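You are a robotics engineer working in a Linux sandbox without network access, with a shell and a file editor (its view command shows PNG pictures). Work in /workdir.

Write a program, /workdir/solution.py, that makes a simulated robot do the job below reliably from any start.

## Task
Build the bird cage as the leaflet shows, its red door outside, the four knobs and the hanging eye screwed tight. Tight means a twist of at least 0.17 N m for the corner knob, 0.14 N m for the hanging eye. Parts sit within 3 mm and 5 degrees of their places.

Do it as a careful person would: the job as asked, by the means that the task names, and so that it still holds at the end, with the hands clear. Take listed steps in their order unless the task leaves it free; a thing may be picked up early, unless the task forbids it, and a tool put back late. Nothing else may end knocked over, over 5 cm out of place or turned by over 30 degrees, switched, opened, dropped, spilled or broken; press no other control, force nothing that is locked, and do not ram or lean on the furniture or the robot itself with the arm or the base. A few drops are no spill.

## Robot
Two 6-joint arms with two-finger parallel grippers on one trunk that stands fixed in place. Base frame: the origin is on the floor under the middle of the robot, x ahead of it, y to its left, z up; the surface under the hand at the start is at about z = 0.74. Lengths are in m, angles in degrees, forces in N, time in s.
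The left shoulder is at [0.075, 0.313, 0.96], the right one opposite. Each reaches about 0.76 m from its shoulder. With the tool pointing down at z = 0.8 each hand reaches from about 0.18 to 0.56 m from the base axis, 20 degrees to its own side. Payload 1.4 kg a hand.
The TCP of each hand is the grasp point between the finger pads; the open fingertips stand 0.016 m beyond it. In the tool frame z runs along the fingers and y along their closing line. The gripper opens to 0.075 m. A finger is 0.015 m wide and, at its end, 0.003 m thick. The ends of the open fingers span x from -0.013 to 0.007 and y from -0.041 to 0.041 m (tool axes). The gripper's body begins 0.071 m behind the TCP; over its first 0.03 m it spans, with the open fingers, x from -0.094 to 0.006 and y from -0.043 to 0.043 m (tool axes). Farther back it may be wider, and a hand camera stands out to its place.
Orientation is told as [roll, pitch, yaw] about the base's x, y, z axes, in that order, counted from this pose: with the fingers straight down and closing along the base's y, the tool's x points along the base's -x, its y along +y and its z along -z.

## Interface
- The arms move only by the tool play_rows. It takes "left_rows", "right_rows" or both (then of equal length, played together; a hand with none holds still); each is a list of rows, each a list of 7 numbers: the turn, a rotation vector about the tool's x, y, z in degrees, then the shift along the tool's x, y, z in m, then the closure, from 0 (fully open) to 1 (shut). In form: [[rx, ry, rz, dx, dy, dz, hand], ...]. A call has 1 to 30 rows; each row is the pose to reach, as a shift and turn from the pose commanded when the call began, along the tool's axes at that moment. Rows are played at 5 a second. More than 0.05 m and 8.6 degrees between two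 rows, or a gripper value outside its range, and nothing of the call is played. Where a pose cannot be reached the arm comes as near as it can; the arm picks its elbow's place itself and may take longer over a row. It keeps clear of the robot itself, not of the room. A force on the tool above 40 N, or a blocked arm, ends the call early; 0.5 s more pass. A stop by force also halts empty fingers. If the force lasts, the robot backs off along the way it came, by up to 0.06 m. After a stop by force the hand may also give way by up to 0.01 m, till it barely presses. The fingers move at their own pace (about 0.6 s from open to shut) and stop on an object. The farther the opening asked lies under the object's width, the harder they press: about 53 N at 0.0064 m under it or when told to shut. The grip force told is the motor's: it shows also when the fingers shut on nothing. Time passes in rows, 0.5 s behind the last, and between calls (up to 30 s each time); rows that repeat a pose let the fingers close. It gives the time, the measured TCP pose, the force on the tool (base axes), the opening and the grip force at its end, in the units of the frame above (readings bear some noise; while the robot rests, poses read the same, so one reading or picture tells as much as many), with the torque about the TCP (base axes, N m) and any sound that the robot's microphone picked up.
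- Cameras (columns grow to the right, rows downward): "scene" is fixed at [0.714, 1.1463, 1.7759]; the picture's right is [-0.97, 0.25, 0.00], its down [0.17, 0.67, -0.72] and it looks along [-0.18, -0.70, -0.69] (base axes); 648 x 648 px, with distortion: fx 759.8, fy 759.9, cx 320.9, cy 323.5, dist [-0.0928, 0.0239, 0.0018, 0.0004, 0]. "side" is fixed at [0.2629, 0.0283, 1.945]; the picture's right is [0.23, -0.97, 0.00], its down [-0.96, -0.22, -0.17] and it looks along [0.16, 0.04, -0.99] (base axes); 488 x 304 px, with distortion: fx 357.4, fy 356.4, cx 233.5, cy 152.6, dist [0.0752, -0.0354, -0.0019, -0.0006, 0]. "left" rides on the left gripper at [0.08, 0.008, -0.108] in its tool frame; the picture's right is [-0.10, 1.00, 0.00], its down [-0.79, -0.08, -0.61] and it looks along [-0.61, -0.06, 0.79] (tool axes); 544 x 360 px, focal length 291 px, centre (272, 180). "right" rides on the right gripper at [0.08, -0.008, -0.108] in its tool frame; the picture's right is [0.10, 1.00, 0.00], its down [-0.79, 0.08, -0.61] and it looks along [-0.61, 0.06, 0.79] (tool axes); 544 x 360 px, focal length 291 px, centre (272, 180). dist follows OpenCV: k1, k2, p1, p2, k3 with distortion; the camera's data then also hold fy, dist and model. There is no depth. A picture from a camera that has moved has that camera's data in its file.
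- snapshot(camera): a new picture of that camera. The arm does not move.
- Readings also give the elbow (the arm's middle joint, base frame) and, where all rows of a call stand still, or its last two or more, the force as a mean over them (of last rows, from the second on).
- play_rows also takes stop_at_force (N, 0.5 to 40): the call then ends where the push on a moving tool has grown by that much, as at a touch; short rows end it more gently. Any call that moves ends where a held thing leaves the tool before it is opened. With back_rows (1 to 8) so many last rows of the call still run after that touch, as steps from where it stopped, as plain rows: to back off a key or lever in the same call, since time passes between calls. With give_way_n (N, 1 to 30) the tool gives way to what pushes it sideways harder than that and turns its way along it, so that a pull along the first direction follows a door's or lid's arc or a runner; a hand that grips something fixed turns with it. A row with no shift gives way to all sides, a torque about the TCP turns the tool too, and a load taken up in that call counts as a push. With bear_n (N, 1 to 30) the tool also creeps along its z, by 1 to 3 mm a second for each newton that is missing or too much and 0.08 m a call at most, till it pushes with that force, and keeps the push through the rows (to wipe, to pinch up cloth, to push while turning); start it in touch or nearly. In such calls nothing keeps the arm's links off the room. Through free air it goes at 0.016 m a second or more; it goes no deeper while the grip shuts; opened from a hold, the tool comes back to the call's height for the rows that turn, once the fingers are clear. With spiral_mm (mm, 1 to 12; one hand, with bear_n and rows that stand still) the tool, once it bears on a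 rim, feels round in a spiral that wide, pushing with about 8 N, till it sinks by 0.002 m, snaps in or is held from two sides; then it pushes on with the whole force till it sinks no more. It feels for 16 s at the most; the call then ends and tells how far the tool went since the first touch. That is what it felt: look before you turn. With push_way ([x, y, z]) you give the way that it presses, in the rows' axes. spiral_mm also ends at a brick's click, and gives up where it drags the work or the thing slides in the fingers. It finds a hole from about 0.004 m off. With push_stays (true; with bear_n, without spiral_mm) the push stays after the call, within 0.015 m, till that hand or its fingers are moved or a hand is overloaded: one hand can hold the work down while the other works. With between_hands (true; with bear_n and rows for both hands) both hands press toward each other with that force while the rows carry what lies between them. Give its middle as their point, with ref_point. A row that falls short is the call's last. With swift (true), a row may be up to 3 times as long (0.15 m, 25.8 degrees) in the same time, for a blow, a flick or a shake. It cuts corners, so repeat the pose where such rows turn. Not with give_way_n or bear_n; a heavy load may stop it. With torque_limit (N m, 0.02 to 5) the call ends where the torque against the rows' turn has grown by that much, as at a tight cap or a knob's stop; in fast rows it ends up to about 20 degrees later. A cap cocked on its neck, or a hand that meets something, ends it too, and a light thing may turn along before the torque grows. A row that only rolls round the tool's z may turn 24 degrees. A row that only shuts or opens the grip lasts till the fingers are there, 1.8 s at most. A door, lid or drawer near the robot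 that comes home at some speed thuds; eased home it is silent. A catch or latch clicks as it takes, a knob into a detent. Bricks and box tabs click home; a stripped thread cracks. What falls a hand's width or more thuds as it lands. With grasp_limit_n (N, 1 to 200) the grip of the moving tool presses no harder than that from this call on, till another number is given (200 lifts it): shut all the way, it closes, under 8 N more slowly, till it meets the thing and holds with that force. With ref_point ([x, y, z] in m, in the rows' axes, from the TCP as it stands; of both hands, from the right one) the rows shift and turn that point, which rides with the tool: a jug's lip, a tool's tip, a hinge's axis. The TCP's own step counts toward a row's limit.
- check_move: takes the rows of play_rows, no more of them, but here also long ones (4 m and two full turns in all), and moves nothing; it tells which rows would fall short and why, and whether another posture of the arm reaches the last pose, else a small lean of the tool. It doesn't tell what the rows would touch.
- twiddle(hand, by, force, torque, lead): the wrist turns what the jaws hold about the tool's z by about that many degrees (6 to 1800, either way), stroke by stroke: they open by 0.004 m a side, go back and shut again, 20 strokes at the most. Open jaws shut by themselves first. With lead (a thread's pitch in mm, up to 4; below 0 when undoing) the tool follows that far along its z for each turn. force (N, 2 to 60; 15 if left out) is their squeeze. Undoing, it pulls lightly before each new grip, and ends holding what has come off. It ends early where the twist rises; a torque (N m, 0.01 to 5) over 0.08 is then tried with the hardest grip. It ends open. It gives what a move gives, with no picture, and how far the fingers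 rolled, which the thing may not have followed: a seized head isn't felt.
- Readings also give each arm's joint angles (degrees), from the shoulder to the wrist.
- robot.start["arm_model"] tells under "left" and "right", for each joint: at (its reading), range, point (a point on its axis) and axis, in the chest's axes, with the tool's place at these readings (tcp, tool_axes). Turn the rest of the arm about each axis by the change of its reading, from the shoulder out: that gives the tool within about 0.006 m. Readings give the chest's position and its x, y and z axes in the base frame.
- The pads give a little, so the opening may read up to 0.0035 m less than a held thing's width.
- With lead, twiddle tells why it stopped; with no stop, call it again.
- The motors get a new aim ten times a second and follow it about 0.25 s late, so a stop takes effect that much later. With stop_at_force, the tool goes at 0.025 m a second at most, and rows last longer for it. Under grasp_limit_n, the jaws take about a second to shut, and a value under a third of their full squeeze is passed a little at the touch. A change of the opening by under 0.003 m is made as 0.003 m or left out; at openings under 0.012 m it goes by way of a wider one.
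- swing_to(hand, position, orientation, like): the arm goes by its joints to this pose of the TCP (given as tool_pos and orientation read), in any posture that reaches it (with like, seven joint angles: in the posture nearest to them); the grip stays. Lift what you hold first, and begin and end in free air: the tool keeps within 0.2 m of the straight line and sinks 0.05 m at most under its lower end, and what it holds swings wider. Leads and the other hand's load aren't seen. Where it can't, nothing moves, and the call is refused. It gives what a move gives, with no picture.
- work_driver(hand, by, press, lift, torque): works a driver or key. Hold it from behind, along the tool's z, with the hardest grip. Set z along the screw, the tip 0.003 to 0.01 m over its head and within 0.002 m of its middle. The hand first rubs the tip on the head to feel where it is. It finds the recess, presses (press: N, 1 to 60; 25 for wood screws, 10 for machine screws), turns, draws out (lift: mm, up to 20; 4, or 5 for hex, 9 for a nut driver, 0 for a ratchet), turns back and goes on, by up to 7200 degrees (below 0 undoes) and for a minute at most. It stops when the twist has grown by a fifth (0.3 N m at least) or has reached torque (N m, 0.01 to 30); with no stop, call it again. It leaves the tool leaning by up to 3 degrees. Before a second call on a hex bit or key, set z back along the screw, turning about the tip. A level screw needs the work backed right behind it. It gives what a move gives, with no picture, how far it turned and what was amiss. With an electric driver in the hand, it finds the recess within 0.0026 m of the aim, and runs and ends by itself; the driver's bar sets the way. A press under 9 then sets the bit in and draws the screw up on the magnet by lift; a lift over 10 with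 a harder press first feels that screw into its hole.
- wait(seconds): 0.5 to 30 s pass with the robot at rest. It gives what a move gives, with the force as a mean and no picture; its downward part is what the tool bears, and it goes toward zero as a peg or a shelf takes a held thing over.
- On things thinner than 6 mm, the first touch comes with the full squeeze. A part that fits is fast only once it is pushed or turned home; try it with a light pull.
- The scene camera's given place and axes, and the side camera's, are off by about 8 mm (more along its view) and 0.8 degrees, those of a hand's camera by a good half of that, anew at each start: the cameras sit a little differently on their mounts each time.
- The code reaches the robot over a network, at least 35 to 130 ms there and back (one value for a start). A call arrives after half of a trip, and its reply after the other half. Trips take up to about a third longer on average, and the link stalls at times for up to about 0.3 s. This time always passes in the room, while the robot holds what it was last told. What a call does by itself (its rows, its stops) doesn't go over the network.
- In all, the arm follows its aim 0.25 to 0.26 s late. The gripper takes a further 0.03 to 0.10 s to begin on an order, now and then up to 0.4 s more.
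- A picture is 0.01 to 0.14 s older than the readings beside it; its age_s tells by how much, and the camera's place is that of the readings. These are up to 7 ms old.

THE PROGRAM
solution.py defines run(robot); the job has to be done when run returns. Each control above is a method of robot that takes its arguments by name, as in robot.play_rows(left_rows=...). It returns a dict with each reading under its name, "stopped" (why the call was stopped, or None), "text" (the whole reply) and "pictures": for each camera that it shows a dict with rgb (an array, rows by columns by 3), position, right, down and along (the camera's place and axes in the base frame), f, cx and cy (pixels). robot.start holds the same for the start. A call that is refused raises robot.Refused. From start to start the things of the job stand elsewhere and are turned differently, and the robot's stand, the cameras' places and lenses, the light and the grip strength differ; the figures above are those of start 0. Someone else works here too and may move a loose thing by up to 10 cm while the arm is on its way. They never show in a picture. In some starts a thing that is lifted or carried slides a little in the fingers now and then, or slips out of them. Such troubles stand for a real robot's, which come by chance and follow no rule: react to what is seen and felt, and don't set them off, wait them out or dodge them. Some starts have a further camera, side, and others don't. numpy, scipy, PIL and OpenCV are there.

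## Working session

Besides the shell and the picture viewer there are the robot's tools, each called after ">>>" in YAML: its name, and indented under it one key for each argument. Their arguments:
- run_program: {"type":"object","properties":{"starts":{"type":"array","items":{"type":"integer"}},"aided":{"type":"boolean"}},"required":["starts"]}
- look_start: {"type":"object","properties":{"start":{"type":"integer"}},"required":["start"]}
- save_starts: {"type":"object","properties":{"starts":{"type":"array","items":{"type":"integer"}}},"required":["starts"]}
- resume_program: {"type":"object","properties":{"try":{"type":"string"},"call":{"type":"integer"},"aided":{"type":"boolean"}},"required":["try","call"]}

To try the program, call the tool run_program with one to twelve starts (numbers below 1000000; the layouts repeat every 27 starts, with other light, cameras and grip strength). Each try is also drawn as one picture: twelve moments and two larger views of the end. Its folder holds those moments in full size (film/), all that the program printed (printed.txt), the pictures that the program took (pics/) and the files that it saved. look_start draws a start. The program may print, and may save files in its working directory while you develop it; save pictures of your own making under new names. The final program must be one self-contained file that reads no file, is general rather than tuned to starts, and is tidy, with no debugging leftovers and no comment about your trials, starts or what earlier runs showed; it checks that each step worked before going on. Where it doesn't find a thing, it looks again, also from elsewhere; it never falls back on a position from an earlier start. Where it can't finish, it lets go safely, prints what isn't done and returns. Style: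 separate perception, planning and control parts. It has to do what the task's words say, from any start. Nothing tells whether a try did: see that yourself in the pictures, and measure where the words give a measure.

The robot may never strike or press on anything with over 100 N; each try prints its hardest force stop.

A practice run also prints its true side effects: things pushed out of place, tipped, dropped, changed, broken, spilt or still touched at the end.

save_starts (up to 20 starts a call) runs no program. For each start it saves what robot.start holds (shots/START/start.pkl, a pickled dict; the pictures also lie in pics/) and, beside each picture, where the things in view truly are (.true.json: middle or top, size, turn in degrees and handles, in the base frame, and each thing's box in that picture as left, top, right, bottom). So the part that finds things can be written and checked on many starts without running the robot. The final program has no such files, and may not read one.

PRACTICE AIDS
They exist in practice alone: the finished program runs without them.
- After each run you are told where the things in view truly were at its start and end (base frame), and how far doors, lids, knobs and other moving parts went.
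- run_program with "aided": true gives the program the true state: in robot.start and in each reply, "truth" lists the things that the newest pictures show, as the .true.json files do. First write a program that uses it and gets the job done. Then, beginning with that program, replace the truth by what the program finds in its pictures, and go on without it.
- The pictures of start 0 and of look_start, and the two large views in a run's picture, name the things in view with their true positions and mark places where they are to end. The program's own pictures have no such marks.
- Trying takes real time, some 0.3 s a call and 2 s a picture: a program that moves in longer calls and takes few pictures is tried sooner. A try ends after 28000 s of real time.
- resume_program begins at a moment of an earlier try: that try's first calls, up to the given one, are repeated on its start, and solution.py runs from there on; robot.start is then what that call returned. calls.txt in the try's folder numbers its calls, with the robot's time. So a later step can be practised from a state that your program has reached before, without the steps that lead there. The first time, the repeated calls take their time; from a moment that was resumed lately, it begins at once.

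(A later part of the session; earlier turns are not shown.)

```bash
cd /workdir; cat src/k_fit.py src/l_job.py; cat dev/xfull.py dev/build.sh; cat dev/S dev/L
```

```text
# ---------------------------------------------------------------------------- control: putting in and screwing on

class Fitter(Worker):
    """Puts the parts into their seats, and screws them tight."""

    def jostle(self):
        """Allows for the cage's having been pushed a little."""
        self.things["base"].loosen(spread((0.4, 0.4, 0), (0, 0, 0.25)))

    def mind_cage(self, supports):
        """Has the fixed camera look for the cage if a hand's picture that should show it does not."""
        base = self.things["base"]
        seen = [supports[one] for one in self.world.family(base) if one in supports and one.kind.radius > 0.06]
        if seen and max(seen) < 1.3 * SUPPORTED and np.mean(seen) < SUPPORTED:
            self.confirm("scene", base)
            raise Trouble("the cage does not show where it was thought to be")

    def watch(self, thing, target, poses):
        """Sends the free hand to where its camera best shows a held thing and what it goes into."""
        hand, idle = thing.parent.hand, other(thing.parent.hand)
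        space = self.planner.space(arm=hand, poses=self.tools[hand].arm.inverse(np.array(poses)))
        q, cameras = self.planner.views(idle, thing.pose()[:3, 3], (0.12, 0.26 + thing.kind.radius), space, 6000, 200)
        chosen = self.world.rng.permutation(len(q))[:30]
        doubts = [self.world.foresee(idle, q[i], cameras[i], thing, self.world.family(target)) for i in chosen]
        log("views", len(q), np.sort(doubts)[:5] * 1000)
        for i in chosen[np.argsort(doubts)[:3]]:
            corners = self.planner.path(idle, q[i])
            if corners is not None:
                self.rig.travel(idle, corners)
                return

    def locate(self, thing, target, poses):
        """Looks from side to side until it is known well enough where a held part is over its target."""
        hand = thing.parent.hand
        for _ in range(3):
            self.watch(thing, target, poses)
            self.mind_cage(self.regard(other(hand), thing))
            self.regard(hand, thing)
            log("  doubt", round(self.world.doubt(thing, target) * 1000, 2))
            if self.world.doubt(thing, target) < 0.0007:
                break

    def insert(self, thing, target, seat, way):
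        """Lowers a held part into a seat on a target, and leaves it there."""
        tool, hand, mouth = thing.parent, thing.parent.hand, way.mouth
        trim = np.zeros(6)

        def goal(height, share=0.0):
            return target.pose() @ pose(height * EZ + share * way.aside) @ seat @ inv(thing.local)

        def offset():
            return gap(inv(target.pose()) @ thing.pose(), seat)

        def height():
            tool.strain(0.3 * DEG)
            self.jostle()
            thing.loosen(spread((0.5, 0.1, 0.5), 1), thing.grasp.centre)
            for camera in (other(hand), hand):
                self.regard(camera, thing)
            log("  seen", mm(offset()))
            return offset()[2]

        for attempt in range(9):
            hover = goal(mouth + (0.005 if attempt else 0.009), 0.3)
            self.rig.swoop(hand, goal(mouth + HEADROOM, 0.6), hover, hover, trim)
            trim += self.rig.miss(hand, hover) / (1.3 + attempt / 2)
            log("hover", mm(offset()))
            if attempt % 3 == 0:
                self.locate(thing, target, [goal(z) for z in np.linspace(way.thread, mouth + HEADROOM, 5)])
            else:
                self.regard(other(hand), thing)
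            log("  seen", mm(offset()))
            self.rig.swoop(hand, goal(mouth + HEADROOM, 0.3), goal(mouth + 0.005), goal(mouth - 0.006), trim)
            log("down", mm(offset()))
            if height() < max(mouth - 0.003, (mouth + way.thread) / 2):
                break
            tool.strain(0.3 * DEG)
        else:
            raise Trouble(f"the {thing.name} does not go in")
        for beyond in (0.002, 0.008):
            self.rig.glide(hand, goal(way.thread - beyond), 0.008, trim)
            log("bottom", mm(offset()), self.rig.reply[f"{hand}_contact_force"])
            if height() < way.thread + min(0.015, (mouth - way.thread) / 2):
                break
        thing.attach(target)
        self.let_go(hand, thing.grasp.opening)
        self.judge(thing, pose(way.thread * EZ) @ seat)
        log("  left", mm(offset()), tru(self, thing))

    def judge(self, thing, seat):
        """Learns from both hands' pictures whether a part that has been let go has sunk to its seat or has stuck where it was."""
        self.jostle()
        pictures = [self.look(hand, [one for one in self.world.known() if one is not thing]) for hand in HANDS]
        saved, outcomes = self.world.belief.save(), []
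        for local in [seat] + [thing.local] * int(gap(thing.local, seat)[2] > 0.002):
            self.world.belief.restore(saved)
            thing.reset(thing.parent, local, spread((0.7, 0.7, 0.8 if thing.kind.swings else 0.4), (0.6, 0.6, 1.5)))
            supports = [support for picture in pictures for support in self.world.observe(picture, [thing]).values()]
            outcomes.append((sum(supports), max(supports, default=1), self.world.belief.save()))
        log("  judge", [np.round(one[:2], 2) for one in outcomes])
        _, support, estimate = max(outcomes, key=lambda outcome: outcome[0])
        self.world.belief.restore(estimate)
        if support < 0.7 * SUPPORTED:
            self.world.lose(thing)
            raise Trouble(f"the {thing.name} is not in its seat")

    def seated(self, thing, target, seats, way):
        """Whether a part that no hand holds is down in one of the seats."""
        local = inv(target.pose()) @ thing.pose()
        return not isinstance(thing.parent, Tool) and any(
            np.linalg.norm(local[:2, 3] - seat[:2, 3]) < 0.004 and local[2, 3] - seat[2, 3] < way.thread + 0.0035
            and tilt_of(local) < (12 if way.thread else 4) * DEG for seat in seats)

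    def fit(self, thing, target, seats, way, liking=None):
        """Takes a part to one of the given seats on a target and puts it in."""
        if not self.seated(thing, target, seats, way):
            turns_ = [pose(R=rot_z(k * 15 * DEG)) for k in range(24)] if way.thread else thing.kind.twins[::len(thing.kind.twins) // 8 or 1]
            choices = [seat @ turn for seat in seats for turn in turns_]
            goals = [self.planner.site(thing, target.pose() @ pose(way.thread * EZ) @ seat, way.mouth - way.thread + HEADROOM,
                                       target.pose()[:3, :3] @ way.aside) for seat in choices]
            site = self.bring(thing, goals, np.repeat(liking, len(turns_)) if liking else 0.0)
            checkpoint(self, "over")
            self.insert(thing, target, next(seat for seat, goal in zip(choices, goals) if goal is site), way)
            if not self.seated(thing, target, seats, way):
                raise Trouble(f"the {thing.name} is not down in its seat")
        thing.attach(target)

    def tighten(self, thing, seat):
        """Screws a part that sits on its thread down to its seat, until it twice running takes more than the twist asked."""
        firm, ring = 0, thing.kind is KINDS["eye"]
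        for bout in range(9 if ring else 1):
            firm = self.screw(thing, seat, firm, ring and bout > 0 and thing.local[2, 3] - seat[2, 3] < 0.003)
            if firm == 2:
                break
        self.jostle()
        thing.loosen(spread((0.3, 0.3, 1.5), 1))
        for hand in HANDS:
            self.look(hand)
        log("  screwed", firm, mm(gap(thing.local, seat)))
        if firm < 2 or thing.local[2, 3] - seat[2, 3] > 0.0035:
            raise Trouble(f"the {thing.name} does not come tight on its seat")

    def screw(self, thing, seat, firm, by_faces):
        """Turns a part stroke by stroke with one hand, and counts on how many strokes in a row have met the twist asked.

        A ring that runs free is taken by its faces and across its rim in turn; only its faces take a real twist."""
        base, kind, ring = self.things["base"], thing.name.split()[0], thing.kind is KINDS["eye"]
        (hand, grasp), start, swing = self.planner.strokes(thing, base.pose() @ seat, yaw_of(thing.local) if by_faces else None)
        log("strokes", hand, round(tilt_of(grasp.tool @ pose(R=TOOL_DOWN)) / DEG), start / DEG, swing / DEG)
        tool, trim, idle = self.tools[hand], np.zeros(6), [0.07]

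        def place(angle):
            local = pose((*(thing.local[:2, 3] + seat[:2, 3]) / 2, max(thing.local[2, 3], seat[2, 3])), rot_z(angle))
            return base.pose() @ local @ grasp.tool

        def arc(a, b, step):
            return [place(angle) for angle in a + (b - a) * ramped(int(abs(b - a) / step) + 3)]

        def grip_angle():
            """The angle nearest to the stroke's start at which the pads meet the part squarely."""
            if by_faces:
                return start - wrap(start - yaw_of(thing.local), math.pi)
            return start - (start - yaw_of(thing.local) + 12 * DEG) % (math.pi / 2) + 12 * DEG if ring else start

        def reached():
            return start - swing / 2 + wrap(yaw_of(inv(base.pose()) @ tool.pose() @ inv(grasp.tool)) - start + swing / 2)

        self.approach(thing, hand, lambda: place(grip_angle()), grasp.opening)
        for stroke in range(int(8 * 2 * math.pi / swing)):
            first, force, twist = grip_angle(), SCREW_GRIPS[kind], TWISTS[kind]
            end, pace = min(start - swing, first - 10 * DEG), (3 if firm or by_faces else 7) * DEG
            stopped = self.rig.stroke(hand, 0, force, arc(first, end, pace), trim, torque_limit=twist) or ""
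            torque, across = self.rig.reply[f"{hand}_wrist_torque"][2], ring and (tool.opening > 0.024 or "left the tool" in stopped)
            met = "torque" in stopped or torque > np.median(idle) + 1.3 * twist or bool(across and stopped)
            if stopped and not met or not (across or grasp.fills(tool.opening) or ring and tool.opening > grasp.width):
                self.let_go(hand, grasp.opening)
                raise Trouble(f"the {hand} hand has lost the {thing.name}")
            firm, idle = firm + 1 if met and not across else 0, idle + [torque] * (not met)
            log(" stroke", stroke, round(tool.opening * 1000, 1), round((first - reached()) / DEG), round(torque, 2), firm,
                mm(gap(tool.pose(), place(reached()))), self.rig.reply[f"{hand}_contact_force"])
            if firm == 1:
                self.rig.stroke(hand, 0, force, arc(reached(), max(reached() - 15 * DEG, end - 5 * DEG), 3 * DEG), trim)
                log("   extra", self.rig.reply[f"{hand}_wrist_torque"][2])
            sunk = PITCH * (first - reached()) / (2 * math.pi)
            thing.local = pose(thing.local[:3, 3] - sunk * EZ, rot_z(reached() + across * math.pi / 2))
            thing.loosen(spread((0.1, 0.1, 0.3), (0.3, 0.3, 15 if met else 5)))
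            if firm == 2 or by_faces or ring and met:
                break
            if self.rig.stroke(hand, grasp.opening, 200, arc(reached(), grip_angle(), 8 * DEG), trim):
                raise Trouble(f"the {hand} hand has met something at the {thing.name}")
            trim += 0.3 * self.rig.miss(hand, place(grip_angle()))
            if ring or stroke % 3 == 0:
                self.jostle()
                self.look(hand)
                log("     ", mm(gap(thing.local, seat)))
        self.let_go(hand, grasp.opening)
        self.look(hand)
        return firm


# ---------------------------------------------------------------------------- the job

RANK = {"knob": 1, "short": -3, "cup": 1, "perch": 1}


class Builder(Fitter):
    """Builds the cage in the order of the leaflet."""

    def __init__(self, robot):
        super().__init__(robot)
        self.done = []

    def loose_parts(self):
        parts = [thing for thing in self.world.known() if thing.parent is self.world.room and thing.kind.pinches and thing.name != "base"]
        return sorted(parts, key=lambda thing: thing.kind.radius)

    def in_the_way(self, spot):
        space = Space([(CAGE, spot)])
        return [thing for thing in self.loose_parts()
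                if space.gaps(carried(thing.kind, thing.pose())[None, :, :3], thing.kind.balls[:, 3])[0] < 0.012]

    def choose_spot(self):
        """A place for the cage that both arms reach, with little in the way."""
        x = max(0.40, self.things["table"].pose()[0, 3] - 0.27)
        most = min(self.things["rack"].pose()[1, 3] - 0.265, 0.03)
        return min((flat_pose(x, y, CAGE_YAW) for y in np.linspace(min(most, -0.01), most, 5)),
                   key=lambda T: sum(0.5 + 10 * thing.kind.radius for thing in self.in_the_way(T)) + 20 * abs(T[1, 3]))

    def gather(self):
        """Fetches, as far as it can be done now, the parts that the cage would shut in."""
        for thing in self.loose_parts():
            if abs(thing.middle()[1]) < 0.25 and not self.planner.in_reach(thing, thing.pose()):
                with contextlib.suppress(Trouble):
                    self.persist(self.put_aside, thing, tries=2)

    def clear_spot(self, spot):
        """Takes away what lies where the cage is to stand; the tray goes into the base if there is no other room for it."""
        for thing in self.in_the_way(spot):
            with contextlib.suppress(Trouble):
                self.persist(self.put_aside, thing, tries=2)
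        for thing in self.in_the_way(spot):
            self.persist(self.build_in if thing.name == "tray" else self.put_aside, thing)

    def place_base(self, base, spot):
        """Carries the base to its spot, with a hand on each of two rods."""
        holds, way = self.planner.carriage(base, [spot @ twin for twin in base.kind.twins])
        for hand, grasp in holds:
            self.approach(base, hand, lambda: base.pose() @ grasp.tool, grasp.opening)
        if not all([grasp.fills(self.rig.shut(hand, grasp.force)) for hand, grasp in holds]):
            raise Trouble("a hand missed the base")
        try:
            for start, end in zip((base.pose(), *way[1:-1]), way[1:-1]):
                self.rig.bear(holds, start, end, 0.014)
        finally:
            hand, grasp = holds[0]
            over = self.tools[hand].pose() @ inv(grasp.tool) if self.rig.reply["stopped"] else way[-2]
            base.reset(self.world.room, flat_pose(*over[:2, 3], yaw_of(over)), spread((5, 5, 0.1), (0.05, 0.05, 3)))
            self.rig.bear(holds, over, shifted(base.pose(), -0.002 * EZ), 0.008)
            for hand, grasp in holds:
                self.rig.open(hand, grasp.opening)
        for hand, grasp in holds:
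            self.let_go(hand, grasp.opening)
        for hand in HANDS:
            self.confirm(hand, base)
        base.local = base.kind.nearest_twin(base.local, spot)
        miss = gap(base.pose(), spot)
        log("base", mm(miss), tru(self, base))
        if np.linalg.norm(miss[:2]) > 0.02 or abs(miss[5]) > 8 * DEG:
            raise Trouble("the base has not come to its place")

    def empty_seats(self, thing):
        """The seats for a part's kind that no other part has taken, the farthest from the left arm first."""
        base, kind = self.things["base"], thing.name.split()[0]
        taken = [one.local[:2, 3] for one in self.world.all(kind) if one.parent is base and one is not thing]
        seats = [seat for seat in SEATS[kind] if all(np.linalg.norm(seat[:2, 3] - place) > 0.02 for place in taken)]
        return sorted(seats, key=lambda seat: -np.linalg.norm((base.pose() @ seat)[:2, 3] - (0.06, 0.3)))

    def build_in(self, thing):
        """Fits a part to an empty seat of its kind."""
        kind, seats = thing.name.split()[0], self.empty_seats(thing)
        self.fit(thing, self.things["doorway" if kind == "door" else "base"], seats, WAYS[kind],
                 [RANK.get(kind, 3) * rank for rank in range(len(seats))])

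    def screw_on(self, thing):
        self.build_in(thing)
        seat = min(self.empty_seats(thing), key=lambda seat: np.linalg.norm(seat[:3, 3] - thing.local[:3, 3]))
        self.tighten(thing, seat)

    def park(self, doorway):
        """Lays the doorway on the short panels' empty holders, where it no longer hides the long panel."""
        self.bring(doorway, [Site(self.things["rack"].pose() @ local, 0.03, "rack") for local in SHELF])

    def steps(self):
        """The steps after the base, in their order."""
        every, knobs = self.world.all, sorted(self.world.all("knob"), key=lambda knob: -abs(knob.middle()[1]))
        return ([(self.build_in, thing) for kind in ("tray", "cup", "perch", "post", "short") for thing in every(kind)]
                + [(self.park, self.things["doorway"])]
                + [(self.build_in, self.things[name]) for name in ("long", "doorway", "door", "roof")]
                + [(self.screw_on, thing) for thing in knobs + every("eye")])

    def lay_out(self):
        """Makes room for the cage, and puts its base there."""
        spot = self.choose_spot()
        self.planner.reserved = [(CAGE, spot)]
        log("site", spot[:2, 3], [t.name for t in self.in_the_way(spot)])
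        self.gather()
        self.clear_spot(spot)
        self.persist(self.place_base, self.things["base"], spot)
        self.gather()

    def assemble(self):
        for step, thing in self.steps():
            if (step, thing) not in self.done:
                self.persist(step, thing)
                self.done.append((step, thing))

    def undone(self):
        return [thing.name for step, thing in self.steps() if step != self.park and (step, thing) not in self.done]

    def stand_back(self):
        """Sets down what the hands still hold, and takes them clear of the work."""
        for hand in HANDS:
            thing = self.world.held(hand)
            with contextlib.suppress(Trouble):
                if thing:
                    self.persist(self.put_aside, thing, tries=2)
        for hand in HANDS * 2:
            try:
                self.go_home(hand)
            except Trouble:
                with contextlib.suppress(Trouble):
                    self.withdraw(hand)


def run(robot):
    builder = Builder(robot)
    try:
        builder.survey(robot.start)
        checkpoint(builder, "survey")
        builder.lay_out()
        builder.assemble()
        print("The cage is built; its knobs and its eye are tight.")
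    except Trouble as trouble:
        print(f"Stopped because {trouble}. Not in place or not tight: {', '.join(builder.undone())}.")
    builder.stand_back()
def run(robot):
    try: cage.run(begin(robot,states=False)); log('END')
    except Exception: log(traceback.format_exc())
#!/bin/bash
# usage: build.sh experiment.py  -> dev solution.py
cd /workdir; cat src/*.py > dev/cage.py
(echo "import sys,os; os.environ['OMP_NUM_THREADS']='1'; os.environ['OPENBLAS_NUM_THREADS']='1'; sys.path.insert(0,'/workdir/dev')"; echo "import harness; from harness import *"; cat dev/$1) > solution.py
cd dev; python -c "import cage"
#!/bin/bash
# short summary of runs
for d in /workdir/runs/${1}*; do echo "== $(basename $d)"; grep -E 'CHECKPOINT [^o]|TROUBLE|STOPPED|REFUSED|NOTE|DONE|Error|^cage\.|found' $d/log.txt | sed -E 's/CHECKPOINT //; s/TROUBLE/!!/' | sed -E "s/ [0-9]+s [0-9]+r//; s/the //g" | cut -c1-${2:-90} | tr '\n' ';' | cut -c1-${3:-3000}; echo; done
#!/bin/bash
# log of a run without the see lines
d=$(ls -d /workdir/runs/${1}* | tail -1); grep -v '^    see' $d/log.txt | cut -c1-${2:-200}
```

```bash
cd /workdir; cat src/f_world.py
```

```text
# ---------------------------------------------------------------------------- perception: the model of the room

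STATE_SIZE = 240
ON_TABLE = spread((1, 1, 0.15), (0.05, 0.05, 1))
SUPPORTED, PLAIN = 0.16, 0.33  # shares of a thing's edges that a picture has to show


class Belief:
    """One Gaussian over the errors of all that is estimated: arms, cameras and things."""

    def __init__(self):
        self.cov, self.owners, self.used = np.zeros((STATE_SIZE, STATE_SIZE)), [], 0

    def add(self, owner, covariance):
        span = slice(self.used, self.used + len(covariance))
        self.cov[span, span], self.used = covariance, span.stop
        self.owners.append(owner)
        return span

    def renew(self, span, slopes, noise):
        """Makes a span of the errors a linear function of the present errors, plus noise."""
        rows = slopes @ self.cov
        self.cov[span], self.cov[:, span] = rows, rows.T
        self.cov[span, span] = rows @ slopes.T + noise

    def save(self):
        """The present estimates, to go back to."""
        holders = self.owners + [owner.arm for owner in self.owners if isinstance(owner, Tool)]
        return self.cov.copy(), [(holder, dict(vars(holder))) for holder in holders]

    def restore(self, saved):
        self.cov = saved[0].copy()
        for holder, values in saved[1]:
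            vars(holder).update(values)

    def learn(self, slopes, sharpness, pull):
        """Takes in a measurement of slopes @ errors, given by its information matrix and vector."""
        cross = self.cov @ slopes.T
        gain = np.linalg.inv(np.eye(len(pull)) + sharpness @ slopes @ cross)
        change = cross @ gain @ pull
        self.cov -= cross @ gain @ sharpness @ cross.T
        self.cov = (self.cov + self.cov.T) / 2
        for owner in self.owners:
            owner.correct(change[owner.span])


class Room:
    """The base frame."""

    def pose(self):
        return np.eye(4)

    def slopes(self):
        """How the pose shifts and turns with the belief's errors."""
        return np.zeros((6, STATE_SIZE))

    def seen_from(self, other):
        """The pose in another frame, and its slopes there."""
        T, F = self.pose(), other.pose()
        return inv(F) @ T, twice(F[:3, :3].T) @ (self.slopes() - lever(T[:3, 3] - F[:3, 3]) @ other.slopes())


class Frame(Room):
    """A frame that rides on a parent, at a pose that is estimated."""

    def __init__(self, belief, parent, local, covariance):
        self.belief, self.parent, self.local = belief, parent, local
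        self.span = belief.add(self, covariance)

    def pose(self):
        return self.parent.pose() @ self.local

    def slopes(self):
        R = self.parent.pose()[:3, :3]
        slopes = lever(R @ self.local[:3, 3]) @ self.parent.slopes()
        slopes[:, self.span] += twice(R)
        return slopes

    def correct(self, change):
        self.local = nudge(self.local, change)

    def reset(self, parent, local, covariance):
        self.parent, self.local = parent, local
        self.belief.renew(self.span, np.zeros((6, STATE_SIZE)), covariance)

    def attach(self, parent):
        self.local, slopes = self.seen_from(parent)
        self.parent = parent
        self.belief.renew(self.span, slopes, 0)

    def loosen(self, covariance, about=(0, 0, 0)):
        """Allows for an unseen move about one of its own points, given along the parent's axes."""
        carry = lever(-self.local[:3, :3] @ about)
        self.belief.cov[self.span, self.span] += carry @ covariance @ carry.T


class Tool(Room):
    """An arm's true tool frame: its joints are off by offsets, drift, sag and backlash, its foot by a pose."""

    DRIFT = np.array([0.05, 0.04, 0.04, 0.05, 0.06, 0.06]) * DEG

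    def __init__(self, belief, hand):
        self.belief, self.arm, self.hand = belief, Kinematics(hand), hand
        self.arm.foot = nudge(self.arm.foot, np.array([0, 0, 0, 0.1, -0.9, 0]) * DEG)
        self.errors = np.array([np.zeros(6), np.zeros(6), (0, 0.05, 0.1, 0.35, 1.7, 0), (-0.15, -0.02, 0, 0, -0.05, -0.02)]) * DEG
        sizes = np.concatenate([np.array([0.7, 0.7, 0.7, 3.5, 1.5, 2.7]) * DEG, self.DRIFT,
                                np.array([0, 0.04, 0.1, 0.3, 0.5, 0.3, 0.05, 0.02, 0.02, 0.02, 0.04, 0.03]) * DEG,
                                np.full(3, 0.006), np.array([0.3, 0.5, 0.05]) * DEG])
        root = np.diag(sizes)
        working = self.arm.inverse(pose((0.4, 0.25 * self.arm.side, 0.85), TOOL_DOWN))
        root[24:27, :6] = -self.arm.jacobian(working)[:3] * sizes[:6]
        self.span = belief.add(self, root @ root.T)
        self.reading, self.lash, self.opening, self.cache = working, np.zeros(6), FULL_OPENING, None

    def read(self, reading, opening, way=()):
        """Takes in new readings of the joints, which got there by the given way."""
        steps = np.diff(np.vstack([self.reading, *way, reading]), axis=0)
        for step in steps[:-1] if len(way) else steps:
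            self.lash = np.clip(self.lash + step / (0.3 * DEG), -1, 1)
        kept = math.exp(-np.linalg.norm(steps, axis=1).sum() / (15 * DEG))
        drift = slice(self.span.start + 6, self.span.start + 12)
        self.belief.renew(drift, kept * np.eye(STATE_SIZE)[drift], (1 - kept ** 2) * np.diag(self.DRIFT ** 2))
        self.errors[1] *= kept
        self.reading, self.opening, self.cache = reading, opening, None

    def strain(self, size, lasting=0.0):
        """Allows for the links' bending under a new load or a touch, and for offsets that have been learnt amiss."""
        errors = slice(self.span.start, self.span.start + 12)
        self.belief.cov[errors, errors] += np.diag(np.outer((lasting, size), (0.5, 0.3, 0.3, 0.6, 1, 1)).ravel() ** 2)

    def state(self):
        if self.cache is None:
            weight = self.arm.weight(self.reading + self.errors[0])
            factors = np.array([np.ones(6), np.ones(6), weight, self.lash])
            q = self.reading + (factors * self.errors).sum(0)
            T, slopes = self.arm.forward(q), np.zeros((6, STATE_SIZE))
            slopes[:, self.span] = np.hstack([np.tile(self.arm.jacobian(q), 4) * factors.ravel(),
                                              lever(T[:3, 3] - self.arm.foot[:3, 3])])
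            self.cache = q, T, slopes
        return self.cache

    def joints(self):
        return self.state()[0]

    def pose(self):
        return self.state()[1]

    def slopes(self):
        return self.state()[2]

    def readings_at(self, q, lash=0.0):
        """What the joints read when they truly stand at q."""
        return q - self.errors[0] - self.errors[1] - self.errors[2] * self.arm.weight(q) - self.errors[3] * lash

    def correct(self, change):
        self.errors = self.errors + change[:24].reshape(4, 6)
        self.arm.foot, self.cache = nudge(self.arm.foot, change[24:]), None


class Thing(Frame):
    """A part of the kit or of the furniture."""

    def __init__(self, belief, parent, name):
        super().__init__(belief, parent, np.eye(4), ON_TABLE)
        self.name, self.kind = name, KINDS[name.split()[0]]
        self.known, self.stands, self.grasp, self.source, self.misses = False, False, None, None, 0

    def middle(self):
        return apply(self.pose(), self.kind.middle)

    def line(self):
        """The thing and those that carry it."""
        return [self] + (self.parent.line() if isinstance(self.parent, Thing) else [])


class World:
    """What is known of the arms, the cameras and the things, and how pictures improve on it."""

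    COUNTS = {"cup": 2, "perch": 2, "post": 4, "short": 2, "knob": 4}

    def __init__(self):
        self.belief, self.room, self.rng = Belief(), Room(), np.random.default_rng(1)
        self.tools = {hand: Tool(self.belief, hand) for hand in HANDS}
        self.cameras = {hand: Frame(self.belief, tool, tool.arm.mount, spread((3, 3, 4.5), 0.3)) for hand, tool in self.tools.items()}
        names = [f"{kind} {k + 1}" if kind in self.COUNTS else kind for kind in KINDS for k in range(self.COUNTS.get(kind, 1))]
        self.things = {name: Thing(self.belief, self.room, name) for name in names}
        # A hand's camera always sees what that hand holds from the same side, and so always with the same error.
        self.guises = {hand: Frame(self.belief, self.room, np.eye(4), ON_TABLE) for hand in HANDS}

    def known(self):
        return [thing for thing in self.things.values() if all(one.known for one in thing.line())]

    def solids(self):
        """The things that are known, and those that are missed where they stood and may still be near."""
        return [thing for thing in self.things.values() if all(one.known or one.stands for one in thing.line())]

    def lose(self, thing):
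        thing.known, thing.stands = False, not isinstance(thing.parent, Tool) and (thing.known or thing.stands)
        thing.attach(self.room)

    def family(self, thing):
        """A thing and the parts that are fitted to it."""
        return [thing] + [one for one in self.things.values() if one.known and thing in one.line()[1:]]

    def assembly(self, thing):
        """What a thing looks like with the parts that are fitted to it."""
        family, shape = self.family(thing), Shape()
        for one in family:
            shape.include(one.kind.shape, inv(thing.pose()) @ one.pose())
        return Kind(shape) if len(family) > 1 else thing.kind

    def all(self, kind):
        return [thing for thing in self.things.values() if thing.kind is KINDS[kind]]

    def held(self, hand):
        return next((thing for thing in self.known() if thing.parent is self.tools[hand]), None)

    def hold(self, thing):
        """The hold that a hand has on a thing, as it now sits in the fingers."""
        return Hold(thing.parent.hand, Grasp(inv(thing.local), thing.grasp.hold, thing.grasp.opening, 0.0))

    def take(self, name, data):
        """Makes a picture of a camera's data, with the robot blanked out."""
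        picture = Picture(data)
        if name not in self.cameras:
            self.cameras[name] = Frame(self.belief, self.room, picture.given, spread(9, 0.7))
        picture.name, picture.camera, picture.place = name, self.cameras[name], self.cameras[name].pose()
        self.blank_out(picture, {hand: tool.joints() for hand, tool in self.tools.items()})
        return picture

    def blank_out(self, picture, joints):
        for hand, tool in self.tools.items():
            centres, radii = tool.arm.body(joints[hand], tool.opening)
            slopes = tool.seen_from(picture.camera)[1][:3]
            doubt = 1.5 * math.sqrt(np.linalg.eigvalsh(slopes @ self.belief.cov @ slopes.T)[-1])
            first = len(tool.arm.balls) if hand == picture.name else 0
            picture.hide(apply(inv(picture.place), centres[0, first:]), 1.2 * radii[first:] + doubt + 0.5 * MM)
        if picture.name in HANDS:
            picture.sight[PALM_ROW:] = 0

    def imagine(self, hand, q, camera):
        """An empty picture, as a hand would take it at the joint angles q."""
        picture = Picture(dict(rgb=np.zeros((360, 544, 3), np.uint8), f=291, cx=272, cy=180, position=camera[:3, 3],
                               right=camera[:3, 0], down=camera[:3, 1], along=camera[:3, 2]))
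        picture.name, picture.camera, picture.place = hand, self.cameras[hand], camera
        self.blank_out(picture, {name: q if name == hand else tool.joints() for name, tool in self.tools.items()})
        return picture

    def plainness(self, picture, points):
        """How well a picture shows points: 1 from near, less from afar, 0 if hidden."""
        into = inv(picture.place)
        points = apply(into, points)
        pixels, distance = picture.project(points), np.linalg.norm(points, axis=1)
        shown = picture.shows(pixels, points[:, 2]) & (np.abs(pixels - picture.centre) < picture.centre - 15).all(1)
        tracer = Tracer(picture, [(thing.kind.shape, into @ thing.pose()) for thing in self.known()])
        shown[shown] = tracer.cast(pixels[shown])[1] > points[shown, 2] - 0.02
        return shown * np.clip((0.6 - distance) / 0.3, 0, 1)

    def foresee(self, hand, q, camera, thing, group):
        """How far off, across its way down, a thing would be known to be after a hand's view of it and a group."""
        picture = self.imagine(hand, q, camera)
        things = self.known()
        placed = [(one.kind.shape, inv(camera) @ one.pose()) for one in things]
        marks = Marks(picture, placed, [i for i, one in enumerate(things) if one is thing or one in group])
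        marks.offsets, marks.fits = np.zeros((len(marks.pixel), 1)), 0.6 * marks.due(slice(None))[:, None] ** 2
        T, error = inv(camera) @ thing.pose(), np.zeros((6, 6))
        for rows in map(np.flatnonzero, (marks.body == things.index(thing), marks.body != things.index(thing))):
            weak = np.linalg.inv(spread(10, 5))
            seen = marks.settle(rows, marks.slopes(rows, T[:3, 3]), np.zeros(6), weak, np.zeros(6), (0.8,)).sharpness if len(rows) else 0
            error += np.linalg.inv(seen + weak) + self.floor(picture, T)
        turn = twice(camera[:3, :3])
        return self.doubt(thing, group[0], np.linalg.inv(turn @ error @ turn.T))

    def doubt(self, thing, target, gained=0):
        """How far a thing's lower corners may be off, across their way down to a target, with some more information."""
        slopes = twice(target.pose()[:3, :3]) @ thing.seen_from(target)[1]
        after = np.linalg.inv(np.linalg.inv(slopes @ self.belief.cov @ slopes.T + spread(0.1, 0.05)) + gained)
        ends = [lever(thing.pose()[:3, :3] @ (corner * (1, 1, 0)))[:2] for corner in (thing.kind.shape.lo, thing.kind.shape.hi)]
        return math.sqrt(np.mean([np.trace(end @ after @ end.T) for end in ends]))

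    def sight_fingers(self, hand, data):
        """Learns from the outline of a hand's open fingers how its camera sits on it."""
        picture, tool = Picture(data), self.tools[hand]
        T, slopes = tool.seen_from(self.cameras[hand])
        guess, evidence = fit_body(lambda U: FingerMarks(picture, U, tool.opening), T, slopes @ self.belief.cov @ slopes.T,
                                   36, self.rng)
        if evidence.support > 0.45:
            self.take_in(T, slopes, guess, evidence, spread(0.15, 0.15))
        return evidence.support

    def take_in(self, T, slopes, guess, evidence, floor):
        """Takes in the evidence of edges that were sought round a guess, trusting it less where it surprises."""
        expected = slopes @ self.belief.cov @ slopes.T
        pull = evidence.pull - evidence.sharpness @ gap(T, guess)
        move = expected @ np.linalg.solve(np.eye(6) + evidence.sharpness @ (expected + floor), pull)
        surprise = move @ np.linalg.solve(expected + 1e-12 * np.eye(6), move)
        soften = np.linalg.inv(np.eye(6) + evidence.sharpness @ (floor + max(surprise / 16 - 1, 0) * expected))
        self.belief.learn(slopes, soften @ evidence.sharpness, soften @ pull)

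    def apparent(self, picture, thing):
        """The frame in which a thing appears to a picture's camera."""
        return self.guises[picture.name] if thing.parent is self.tools.get(picture.name) else thing

    def placed(self, picture, things):
        into = inv(picture.camera.pose())
        return [(thing.kind.shape, into @ self.apparent(picture, thing).pose()) for thing in things]

    def blur(self, marks, rows, slopes, origin):
        """By how many pixels marks may be off."""
        rates = marks.slopes(rows, origin)
        return math.sqrt(np.mean(rates @ (slopes @ self.belief.cov @ slopes.T) * rates) * 6)

    def observe(self, picture, only=None):
        """Fits the known things to a picture; gives the support that each thing in view finds there."""
        things, supports, leaders = self.known(), {}, set()
        frames = [self.apparent(picture, thing) for thing in things]
        pending = [i for i, thing in enumerate(things) if only is None or thing in only]
        while pending:
            placed = self.placed(picture, things)
            marks = Marks(picture, placed, pending)
            rows = {i: np.flatnonzero(marks.body == i) for i in pending}
            pending = [i for i in pending if len(rows[i]) >= 10]
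            blurs = {i: self.blur(marks, rows[i], frames[i].seen_from(picture.camera)[1], placed[i][1][:3, 3]) for i in pending}
            done = sorted((i for i in pending if blurs[i] < 1.6), key=lambda i: -len(rows[i]))
            if done:
                marks.search(4, 3)
                for i in done:
                    supports[things[i]] = self.refine(marks, rows[i], frames[i], placed[i][1])
            elif pending:
                lead = min(pending, key=lambda i: blurs[i] / len(rows[i]) ** 2)
                into = twice(inv(picture.camera.pose())[:3, :3] @ things[lead].pose()[:3, :3])
                group = [i for i in pending if i == lead or lead not in leaders and self.blur(
                    marks, rows[i], into @ frames[i].seen_from(frames[lead])[1], placed[i][1][:3, 3]) < min(3, blurs[lead] / 2)]
                support = self.lock(picture, frames[lead], placed, lead, group, blurs[lead])
                leaders.add(lead)
                if len(group) == 1:
                    supports[things[lead]], done = support, [lead]
            pending = [i for i in pending if i not in done]
        picture.place = picture.camera.pose()
        return supports

    def retry(self, picture, things, widen):
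        """Fits things to a picture anew with more room for error, and keeps the outcome if they then fit much better."""
        before, saved = sum(picture.supports.get(thing, 0) for thing in things), self.belief.save()
        widen()
        supports = self.observe(picture, things)
        log("   retry", len(things), things[0].name, round(before, 2), round(sum(supports.values()), 2))
        if sum(supports.values()) > 1.2 * before + 0.08:
            picture.supports |= supports
        else:
            self.belief.restore(saved)
            picture.place = picture.camera.pose()

    def floor(self, picture, T):
        """The part of a fit's error that more edges do not lessen."""
        distance, ray = max(np.linalg.norm(T[:3, 3]), 0.1), np.append(T[:3, 3], np.zeros(3))
        return spread(0.05 + 0.12 * distance / picture.f / MM, 0.05) + 0.002 ** 2 * np.outer(ray, ray)

    def refine(self, marks, rows, thing, guess):
        T, slopes = thing.seen_from(marks.picture.camera)
        mean, precision = gap(T, guess), np.linalg.inv(slopes @ self.belief.cov @ slopes.T + self.floor(marks.picture, T))
        evidence = marks.settle(rows, marks.slopes(rows, guess[:3, 3]), mean, precision, mean, (2, 1.4, 1, 0.8, 0.8))
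        if evidence.support > SUPPORTED:
            self.take_in(T, slopes, guess, evidence, self.floor(marks.picture, T))
        return evidence.support

    def lock(self, picture, thing, placed, lead, group, blur):
        """Seeks a thing whose place is in doubt, together with those that are well known relative to it."""
        T, slopes = thing.seen_from(picture.camera)

        def make_marks(U):
            carry = U @ inv(T)
            return Marks(picture, [(shape, carry @ V if i in group else V) for i, (shape, V) in enumerate(placed)], group)

        floor = self.floor(picture, T) * (1 if len(group) == 1 else 9)
        guess, evidence = fit_body(make_marks, T, slopes @ self.belief.cov @ slopes.T + floor, min(3.5 * blur, 60), self.rng)
        if evidence and evidence.support > SUPPORTED:
            self.take_in(T, slopes, guess, evidence, floor)
        return evidence.support if evidence else 0.0

    def grip(self, thing, hold):
        """Notes that a hand has shut on a thing, which the pads have then squared and centred."""
        tool, grasp = self.tools[hold.hand], hold.grasp
        if not isinstance(thing.parent, Tool):
            thing.source = thing.pose()
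        thing.attach(tool)
        thing.grasp = grasp
        tool.strain(0.2 * DEG)
        thing.loosen(spread((0.7, 2, 0.7), (3, 1.5, 3)), grasp.centre)
        guise, axes = self.guises[hold.hand], twice(thing.local[:3, :3].T @ self.cameras[hold.hand].local[:3, :3])
        guise.reset(thing, np.eye(4), 0)
        guise.loosen(axes @ spread((0.15, 0.2, 1.5), (0.8, 0.8, 0.15)) @ axes.T, grasp.centre)
        if grasp.flat is None:
            thing.loosen(spread(2, (4, 4, 12)), grasp.centre)
            return
        centre, across = apply(thing.local, grasp.centre), thing.local[:3, :3] @ grasp.across
        slopes = np.zeros((3, STATE_SIZE))
        slopes[:, thing.span] = np.vstack([lever(centre - thing.local[:3, 3])[1], lever(across)[[0, 2]] * (0, 0, 0, 1, 1, 1)])
        sharpness = np.diag(np.array([0.4 * MM, *[(1 if grasp.flat else 3) * DEG] * 2]) ** -2)
        self.belief.learn(slopes, sharpness, -sharpness @ (centre[1], across[0], across[2]))

    def expect(self, thing, parent, local, covariance):
        """Takes in that a thing must be near a pose in another frame."""
        T, slopes = thing.seen_from(parent)
        sharpness = np.linalg.inv(covariance)
        self.belief.learn(slopes, sharpness, sharpness @ gap(local, T))
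```

```bash
cd /workdir; cat dev/harness.py | head -120; cat dev/ed.py
```

```text
"""dev harness: logs calls and pictures, checkpoints the worker's state"""
import inspect,pickle,time,os,io,cv2,numpy as np,traceback
import cage
from cage import *
np.set_printoptions(precision=2,suppress=True,linewidth=220)
class Pk(pickle.Pickler):
    def persistent_id(s,o):
        if isinstance(o,Kind): return [k for k,v in KINDS.items() if v is o][0]
        if isinstance(o,Bot): return 'robot'
class Un(pickle.Unpickler):
    def persistent_load(s,k): return s.robot if k=='robot' else KINDS[k]
def dump(o,f):
    with open(f,'wb') as h: Pk(h).dump(o)
def undump(f,robot=None):
    u=Un(open(f,'rb')); u.robot=robot; return u.load()
def overlay(w,pic,k=1,only=None,cam=None):
    th=w.known(); im=(255*(pic.rgb/255.)**.8).astype('uint8'); im[pic.sight<50]=im[pic.sight<50]*(.85,.85,1)
    im=cv2.resize(im,None,fx=k,fy=k,interpolation=cv2.INTER_CUBIC)
    idx=[i for i,t in enumerate(th) if only is None or t.name in only]
    if idx:
      M=Marks(pic,[(t.kind.shape,inv(pic.place)@w.apparent(pic,t).pose()) for t in th],idx)
      if len(M.pixel):
        M.search(3,2); ok=(M.fits/(1+M.offsets**2)**2).max(1)
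        for p,n,o in zip(M.pixel,M.normal,ok):
          q=(p+.5)*k-.5; t=n[::-1]*(1,-1)*k*.6
          cv2.line(im,tuple(((q-t)*16).astype(int)),tuple(((q+t)*16).astype(int)),(0,255,255) if o>.2 else (255,0,255),1,cv2.LINE_AA,4)
    return im
class Bot:
    def __init__(s,robot,n=0): s.r=robot; s.start=robot.start; s.Refused=robot.Refused; s.n=n; s.f=open('trace.txt','w'); s.clock=0; s.t0=time.time(); s.truth=robot.start.get('truth')
    def __getattr__(s,name):
        def call(**k):
            s.n+=1
            try: r=getattr(s.r,name)(**k)
            except s.Refused as e: log('REFUSED',name,str(e)[:300]); raise
            s.last=r; s.clock=r.get('clock',s.clock); s.truth=r.get('truth') or s.truth
            moved(s,r)
            if r.get('stopped'): log('STOPPED',r['stopped'][:200])
            for key in r:
                if 'reach' in key or 'sound' in key or 'heard' in key: log('NOTE',key,str(r[key])[:200])
            s.f.write(f"#{s.n} {name} { {a:(len(b) if 'rows' in a else b) for a,b in k.items()} }\n{r.get('text','') if name!='snapshot' else ''}\n"); s.f.flush()
            return r
        return call
RAW=True; BOT=None; LOG=None
def log(*a):
    print(f'[{BOT.n}]',*a,file=LOG,flush=True)
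def mm(g): return '['+' '.join(f'{v:.1f}' for v in g[:3]*1e3)+' | '+' '.join(f'{v:.1f}' for v in g[3:]/DEG)+']'
def begin(robot,n=0,states=False):
    global BOT,LOG
    BOT=Bot(robot,n); LOG=open('log.txt','w'); os.makedirs('ov',exist_ok=True); os.makedirs('ck',exist_ok=True); cage.log=log; cage.mm=mm; cage.checkpoint=checkpoint; cage.lag=lag; cage.show=show; cage.tru=tru
    old=World.observe
    def observe(self,picture,only=None):
        if states:
            dump((self,dict(rgb=picture.rgb,f=picture.f,centre=picture.centre,name=picture.name,sight=picture.sight.astype('f2')),only),f'ov/{BOT.n:04d}.pkl')
        r=old(self,picture,only)
        cv2.imwrite(f'ov/{BOT.n:04d}_{picture.name}.jpg',overlay(self,picture)[...,::-1],[1,92])
        if RAW: cv2.imwrite(f'ov/{BOT.n:04d}_{picture.name}.png',picture.rgb[...,::-1])
        print(f'    see {BOT.n} {picture.name}',' '.join(f"{t.name.replace(' ','')}:{v:.2f}" for t,v in r.items()),file=LOG,flush=True)
        return r
    World.observe=observe
    def init(self,*a):
        Exception.__init__(self,*a); import inspect
        w=next((f.frame.f_locals['self'] for f in inspect.stack(0) if isinstance(f.frame.f_locals.get('self'),Worker)),None)
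        if w: dump(w,f'ck/T{BOT.n}.pkl')
    Trouble.__init__=init
    return BOT
def checkpoint(w,tag=''):
    dump(w,f'ck/{BOT.n}.pkl'); log('CHECKPOINT',tag,f'{BOT.clock:.0f}s {time.time()-BOT.t0:.0f}r')
def restore(robot,run,n,**k):
    b=begin(robot,n,**k); return upgrade(undump(f'/workdir/runs/{run}/ck/{n}.pkl',b))
def upgrade(w):
    if not hasattr(w.world,'guises'): w.world.guises={h:Frame(w.world.belief,w.world.room,np.eye(4),ON_TABLE) for h in HANDS}
    for t in w.things.values(): [vars(t).setdefault(*a) for a in (('misses',0),('stands',False),('source',t.pose()))]
    vars(w).setdefault('done',[])
    if not hasattr(w.planner,'reserved'): w.planner.reserved=[]
    if not hasattr(w.rig,'anchored'): w.rig.anchored={h:False for h in HANDS}
    return w
def show(legs):
    if not legs: return 'NONE'
    o=[]
    for h,s in legs:
        T=s.pose@h.grasp.tool; o.append(f"{h.hand[0]}{(h.grasp.centre*1e3).round().astype(int).tolist()}p{math.degrees(math.acos(-T[2,2])):.0f}>{s.kind}".replace(' ',''))
    return ' '.join(o)

def lag(hand,aims,reading,headings,tool,held):
    with open('lag.pkl','ab') as f: pickle.dump(dict(n=BOT.n,hand=hand,aims=aims,reading=reading,heading=headings[-1],weight=tool.arm.weight(tool.joints()),held=held and held.name,com=held and apply(held.local,held.kind.middle),q=tool.joints()),f)
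NAMES={'cage base':'base','cage floor insert':'tray','short cage panel':'short','long cage panel':'long','doorway cage panel':'doorway','corner post':'post','perch':'perch','seed cup':'cup','cage roof':'roof','cage door':'door'}
TRUE={}
def tru(w,thing):
    """estimate and truth of a thing's middle in the base's frame (mm), with tilt and yaw"""
    t=BOT.truth
    if not t: return ''
    t=t['things'] if isinstance(t,dict) else t
    for o in t:
        if NAMES.get(o['name'])=='base': TRUE['base']=o
    b=TRUE.get('base'); kind=thing.name.split()[0]
    c=[o for o in t if NAMES.get(o['name'])==kind]
    if not b or not c: return 'TRUTH?'
    o=min(c,key=lambda o:np.linalg.norm(o['centre']-thing.middle()))
    B=w.things['base'].pose(); yb=b['yaw']*DEG; yb+=round(wrap(yaw_of(B)-yb)/math.pi)*math.pi
    rel=rot_z(-yb)@(np.array(o['centre'])-b['centre'])+(0,0,.098)
    L=inv(B)@thing.pose(); est=apply(L,thing.kind.middle)
    per=2*math.pi/len(thing.kind.twins)
    return f"ERR {np.round((est-rel)*1e3,1)} tilt e{tilt_of(L)/DEG:.1f} t{o['tilt']} yaw e{wrap(yaw_of(L),math.pi/2)/DEG:.1f} t{wrap(o['yaw']*DEG-yb,math.pi/2)/DEG:.0f} true {np.round(rel*1e3,1)}"

SEEN={}
def moved(b,r):
    """logs things that the truth shows at a new place"""
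    t=r.get('truth')
    if not t: return
    t=t['things'] if isinstance(t,dict) else t
    w=next((f.frame.f_locals['self'] for f in inspect.stack(0) if isinstance(f.frame.f_locals.get('self'),Worker)),None)
    held=[x.name.split()[0] for x in w.world.known() if isinstance(x.parent,Tool)] if w else []
    if any(f.function=='place_base' for f in inspect.stack(0)): return
    for o in t:
        k=NAMES.get(o['name']); c=np.array(o['centre'])
        if not k or k in held: continue
        old=SEEN.setdefault(k,[]); d=min((np.linalg.norm(c-p) for p in old),default=0)
        if d>.0025 and w and w.planner.surveyed:
            e=min((np.linalg.norm(c-x.middle()) for x in w.world.all(k) if x.known),default=9)
            if e>.012 or k=='base': log('MOVED',k,c*1000,o['yaw'],o['tilt'],'from estimate',round(e*1000))
def sub(f,a,b):
    f='/workdir/src/'+f.replace('.py','')+'.py'; s=open(f).read(); assert s.count(a)==1,(f,a,s.count(a)); open(f,'w').write(s.replace(a,b))
def between(f,a,b,new):
    """replaces from a up to (not including) b"""
    f='/workdir/src/'+f.replace('.py','')+'.py'; s=open(f).read(); assert s.count(a)==1,(f,a,s.count(a)); i=s.index(a); j=s.index(b,i+len(a)) if b else len(s); open(f,'w').write(s[:i]+new+s[j:])
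```

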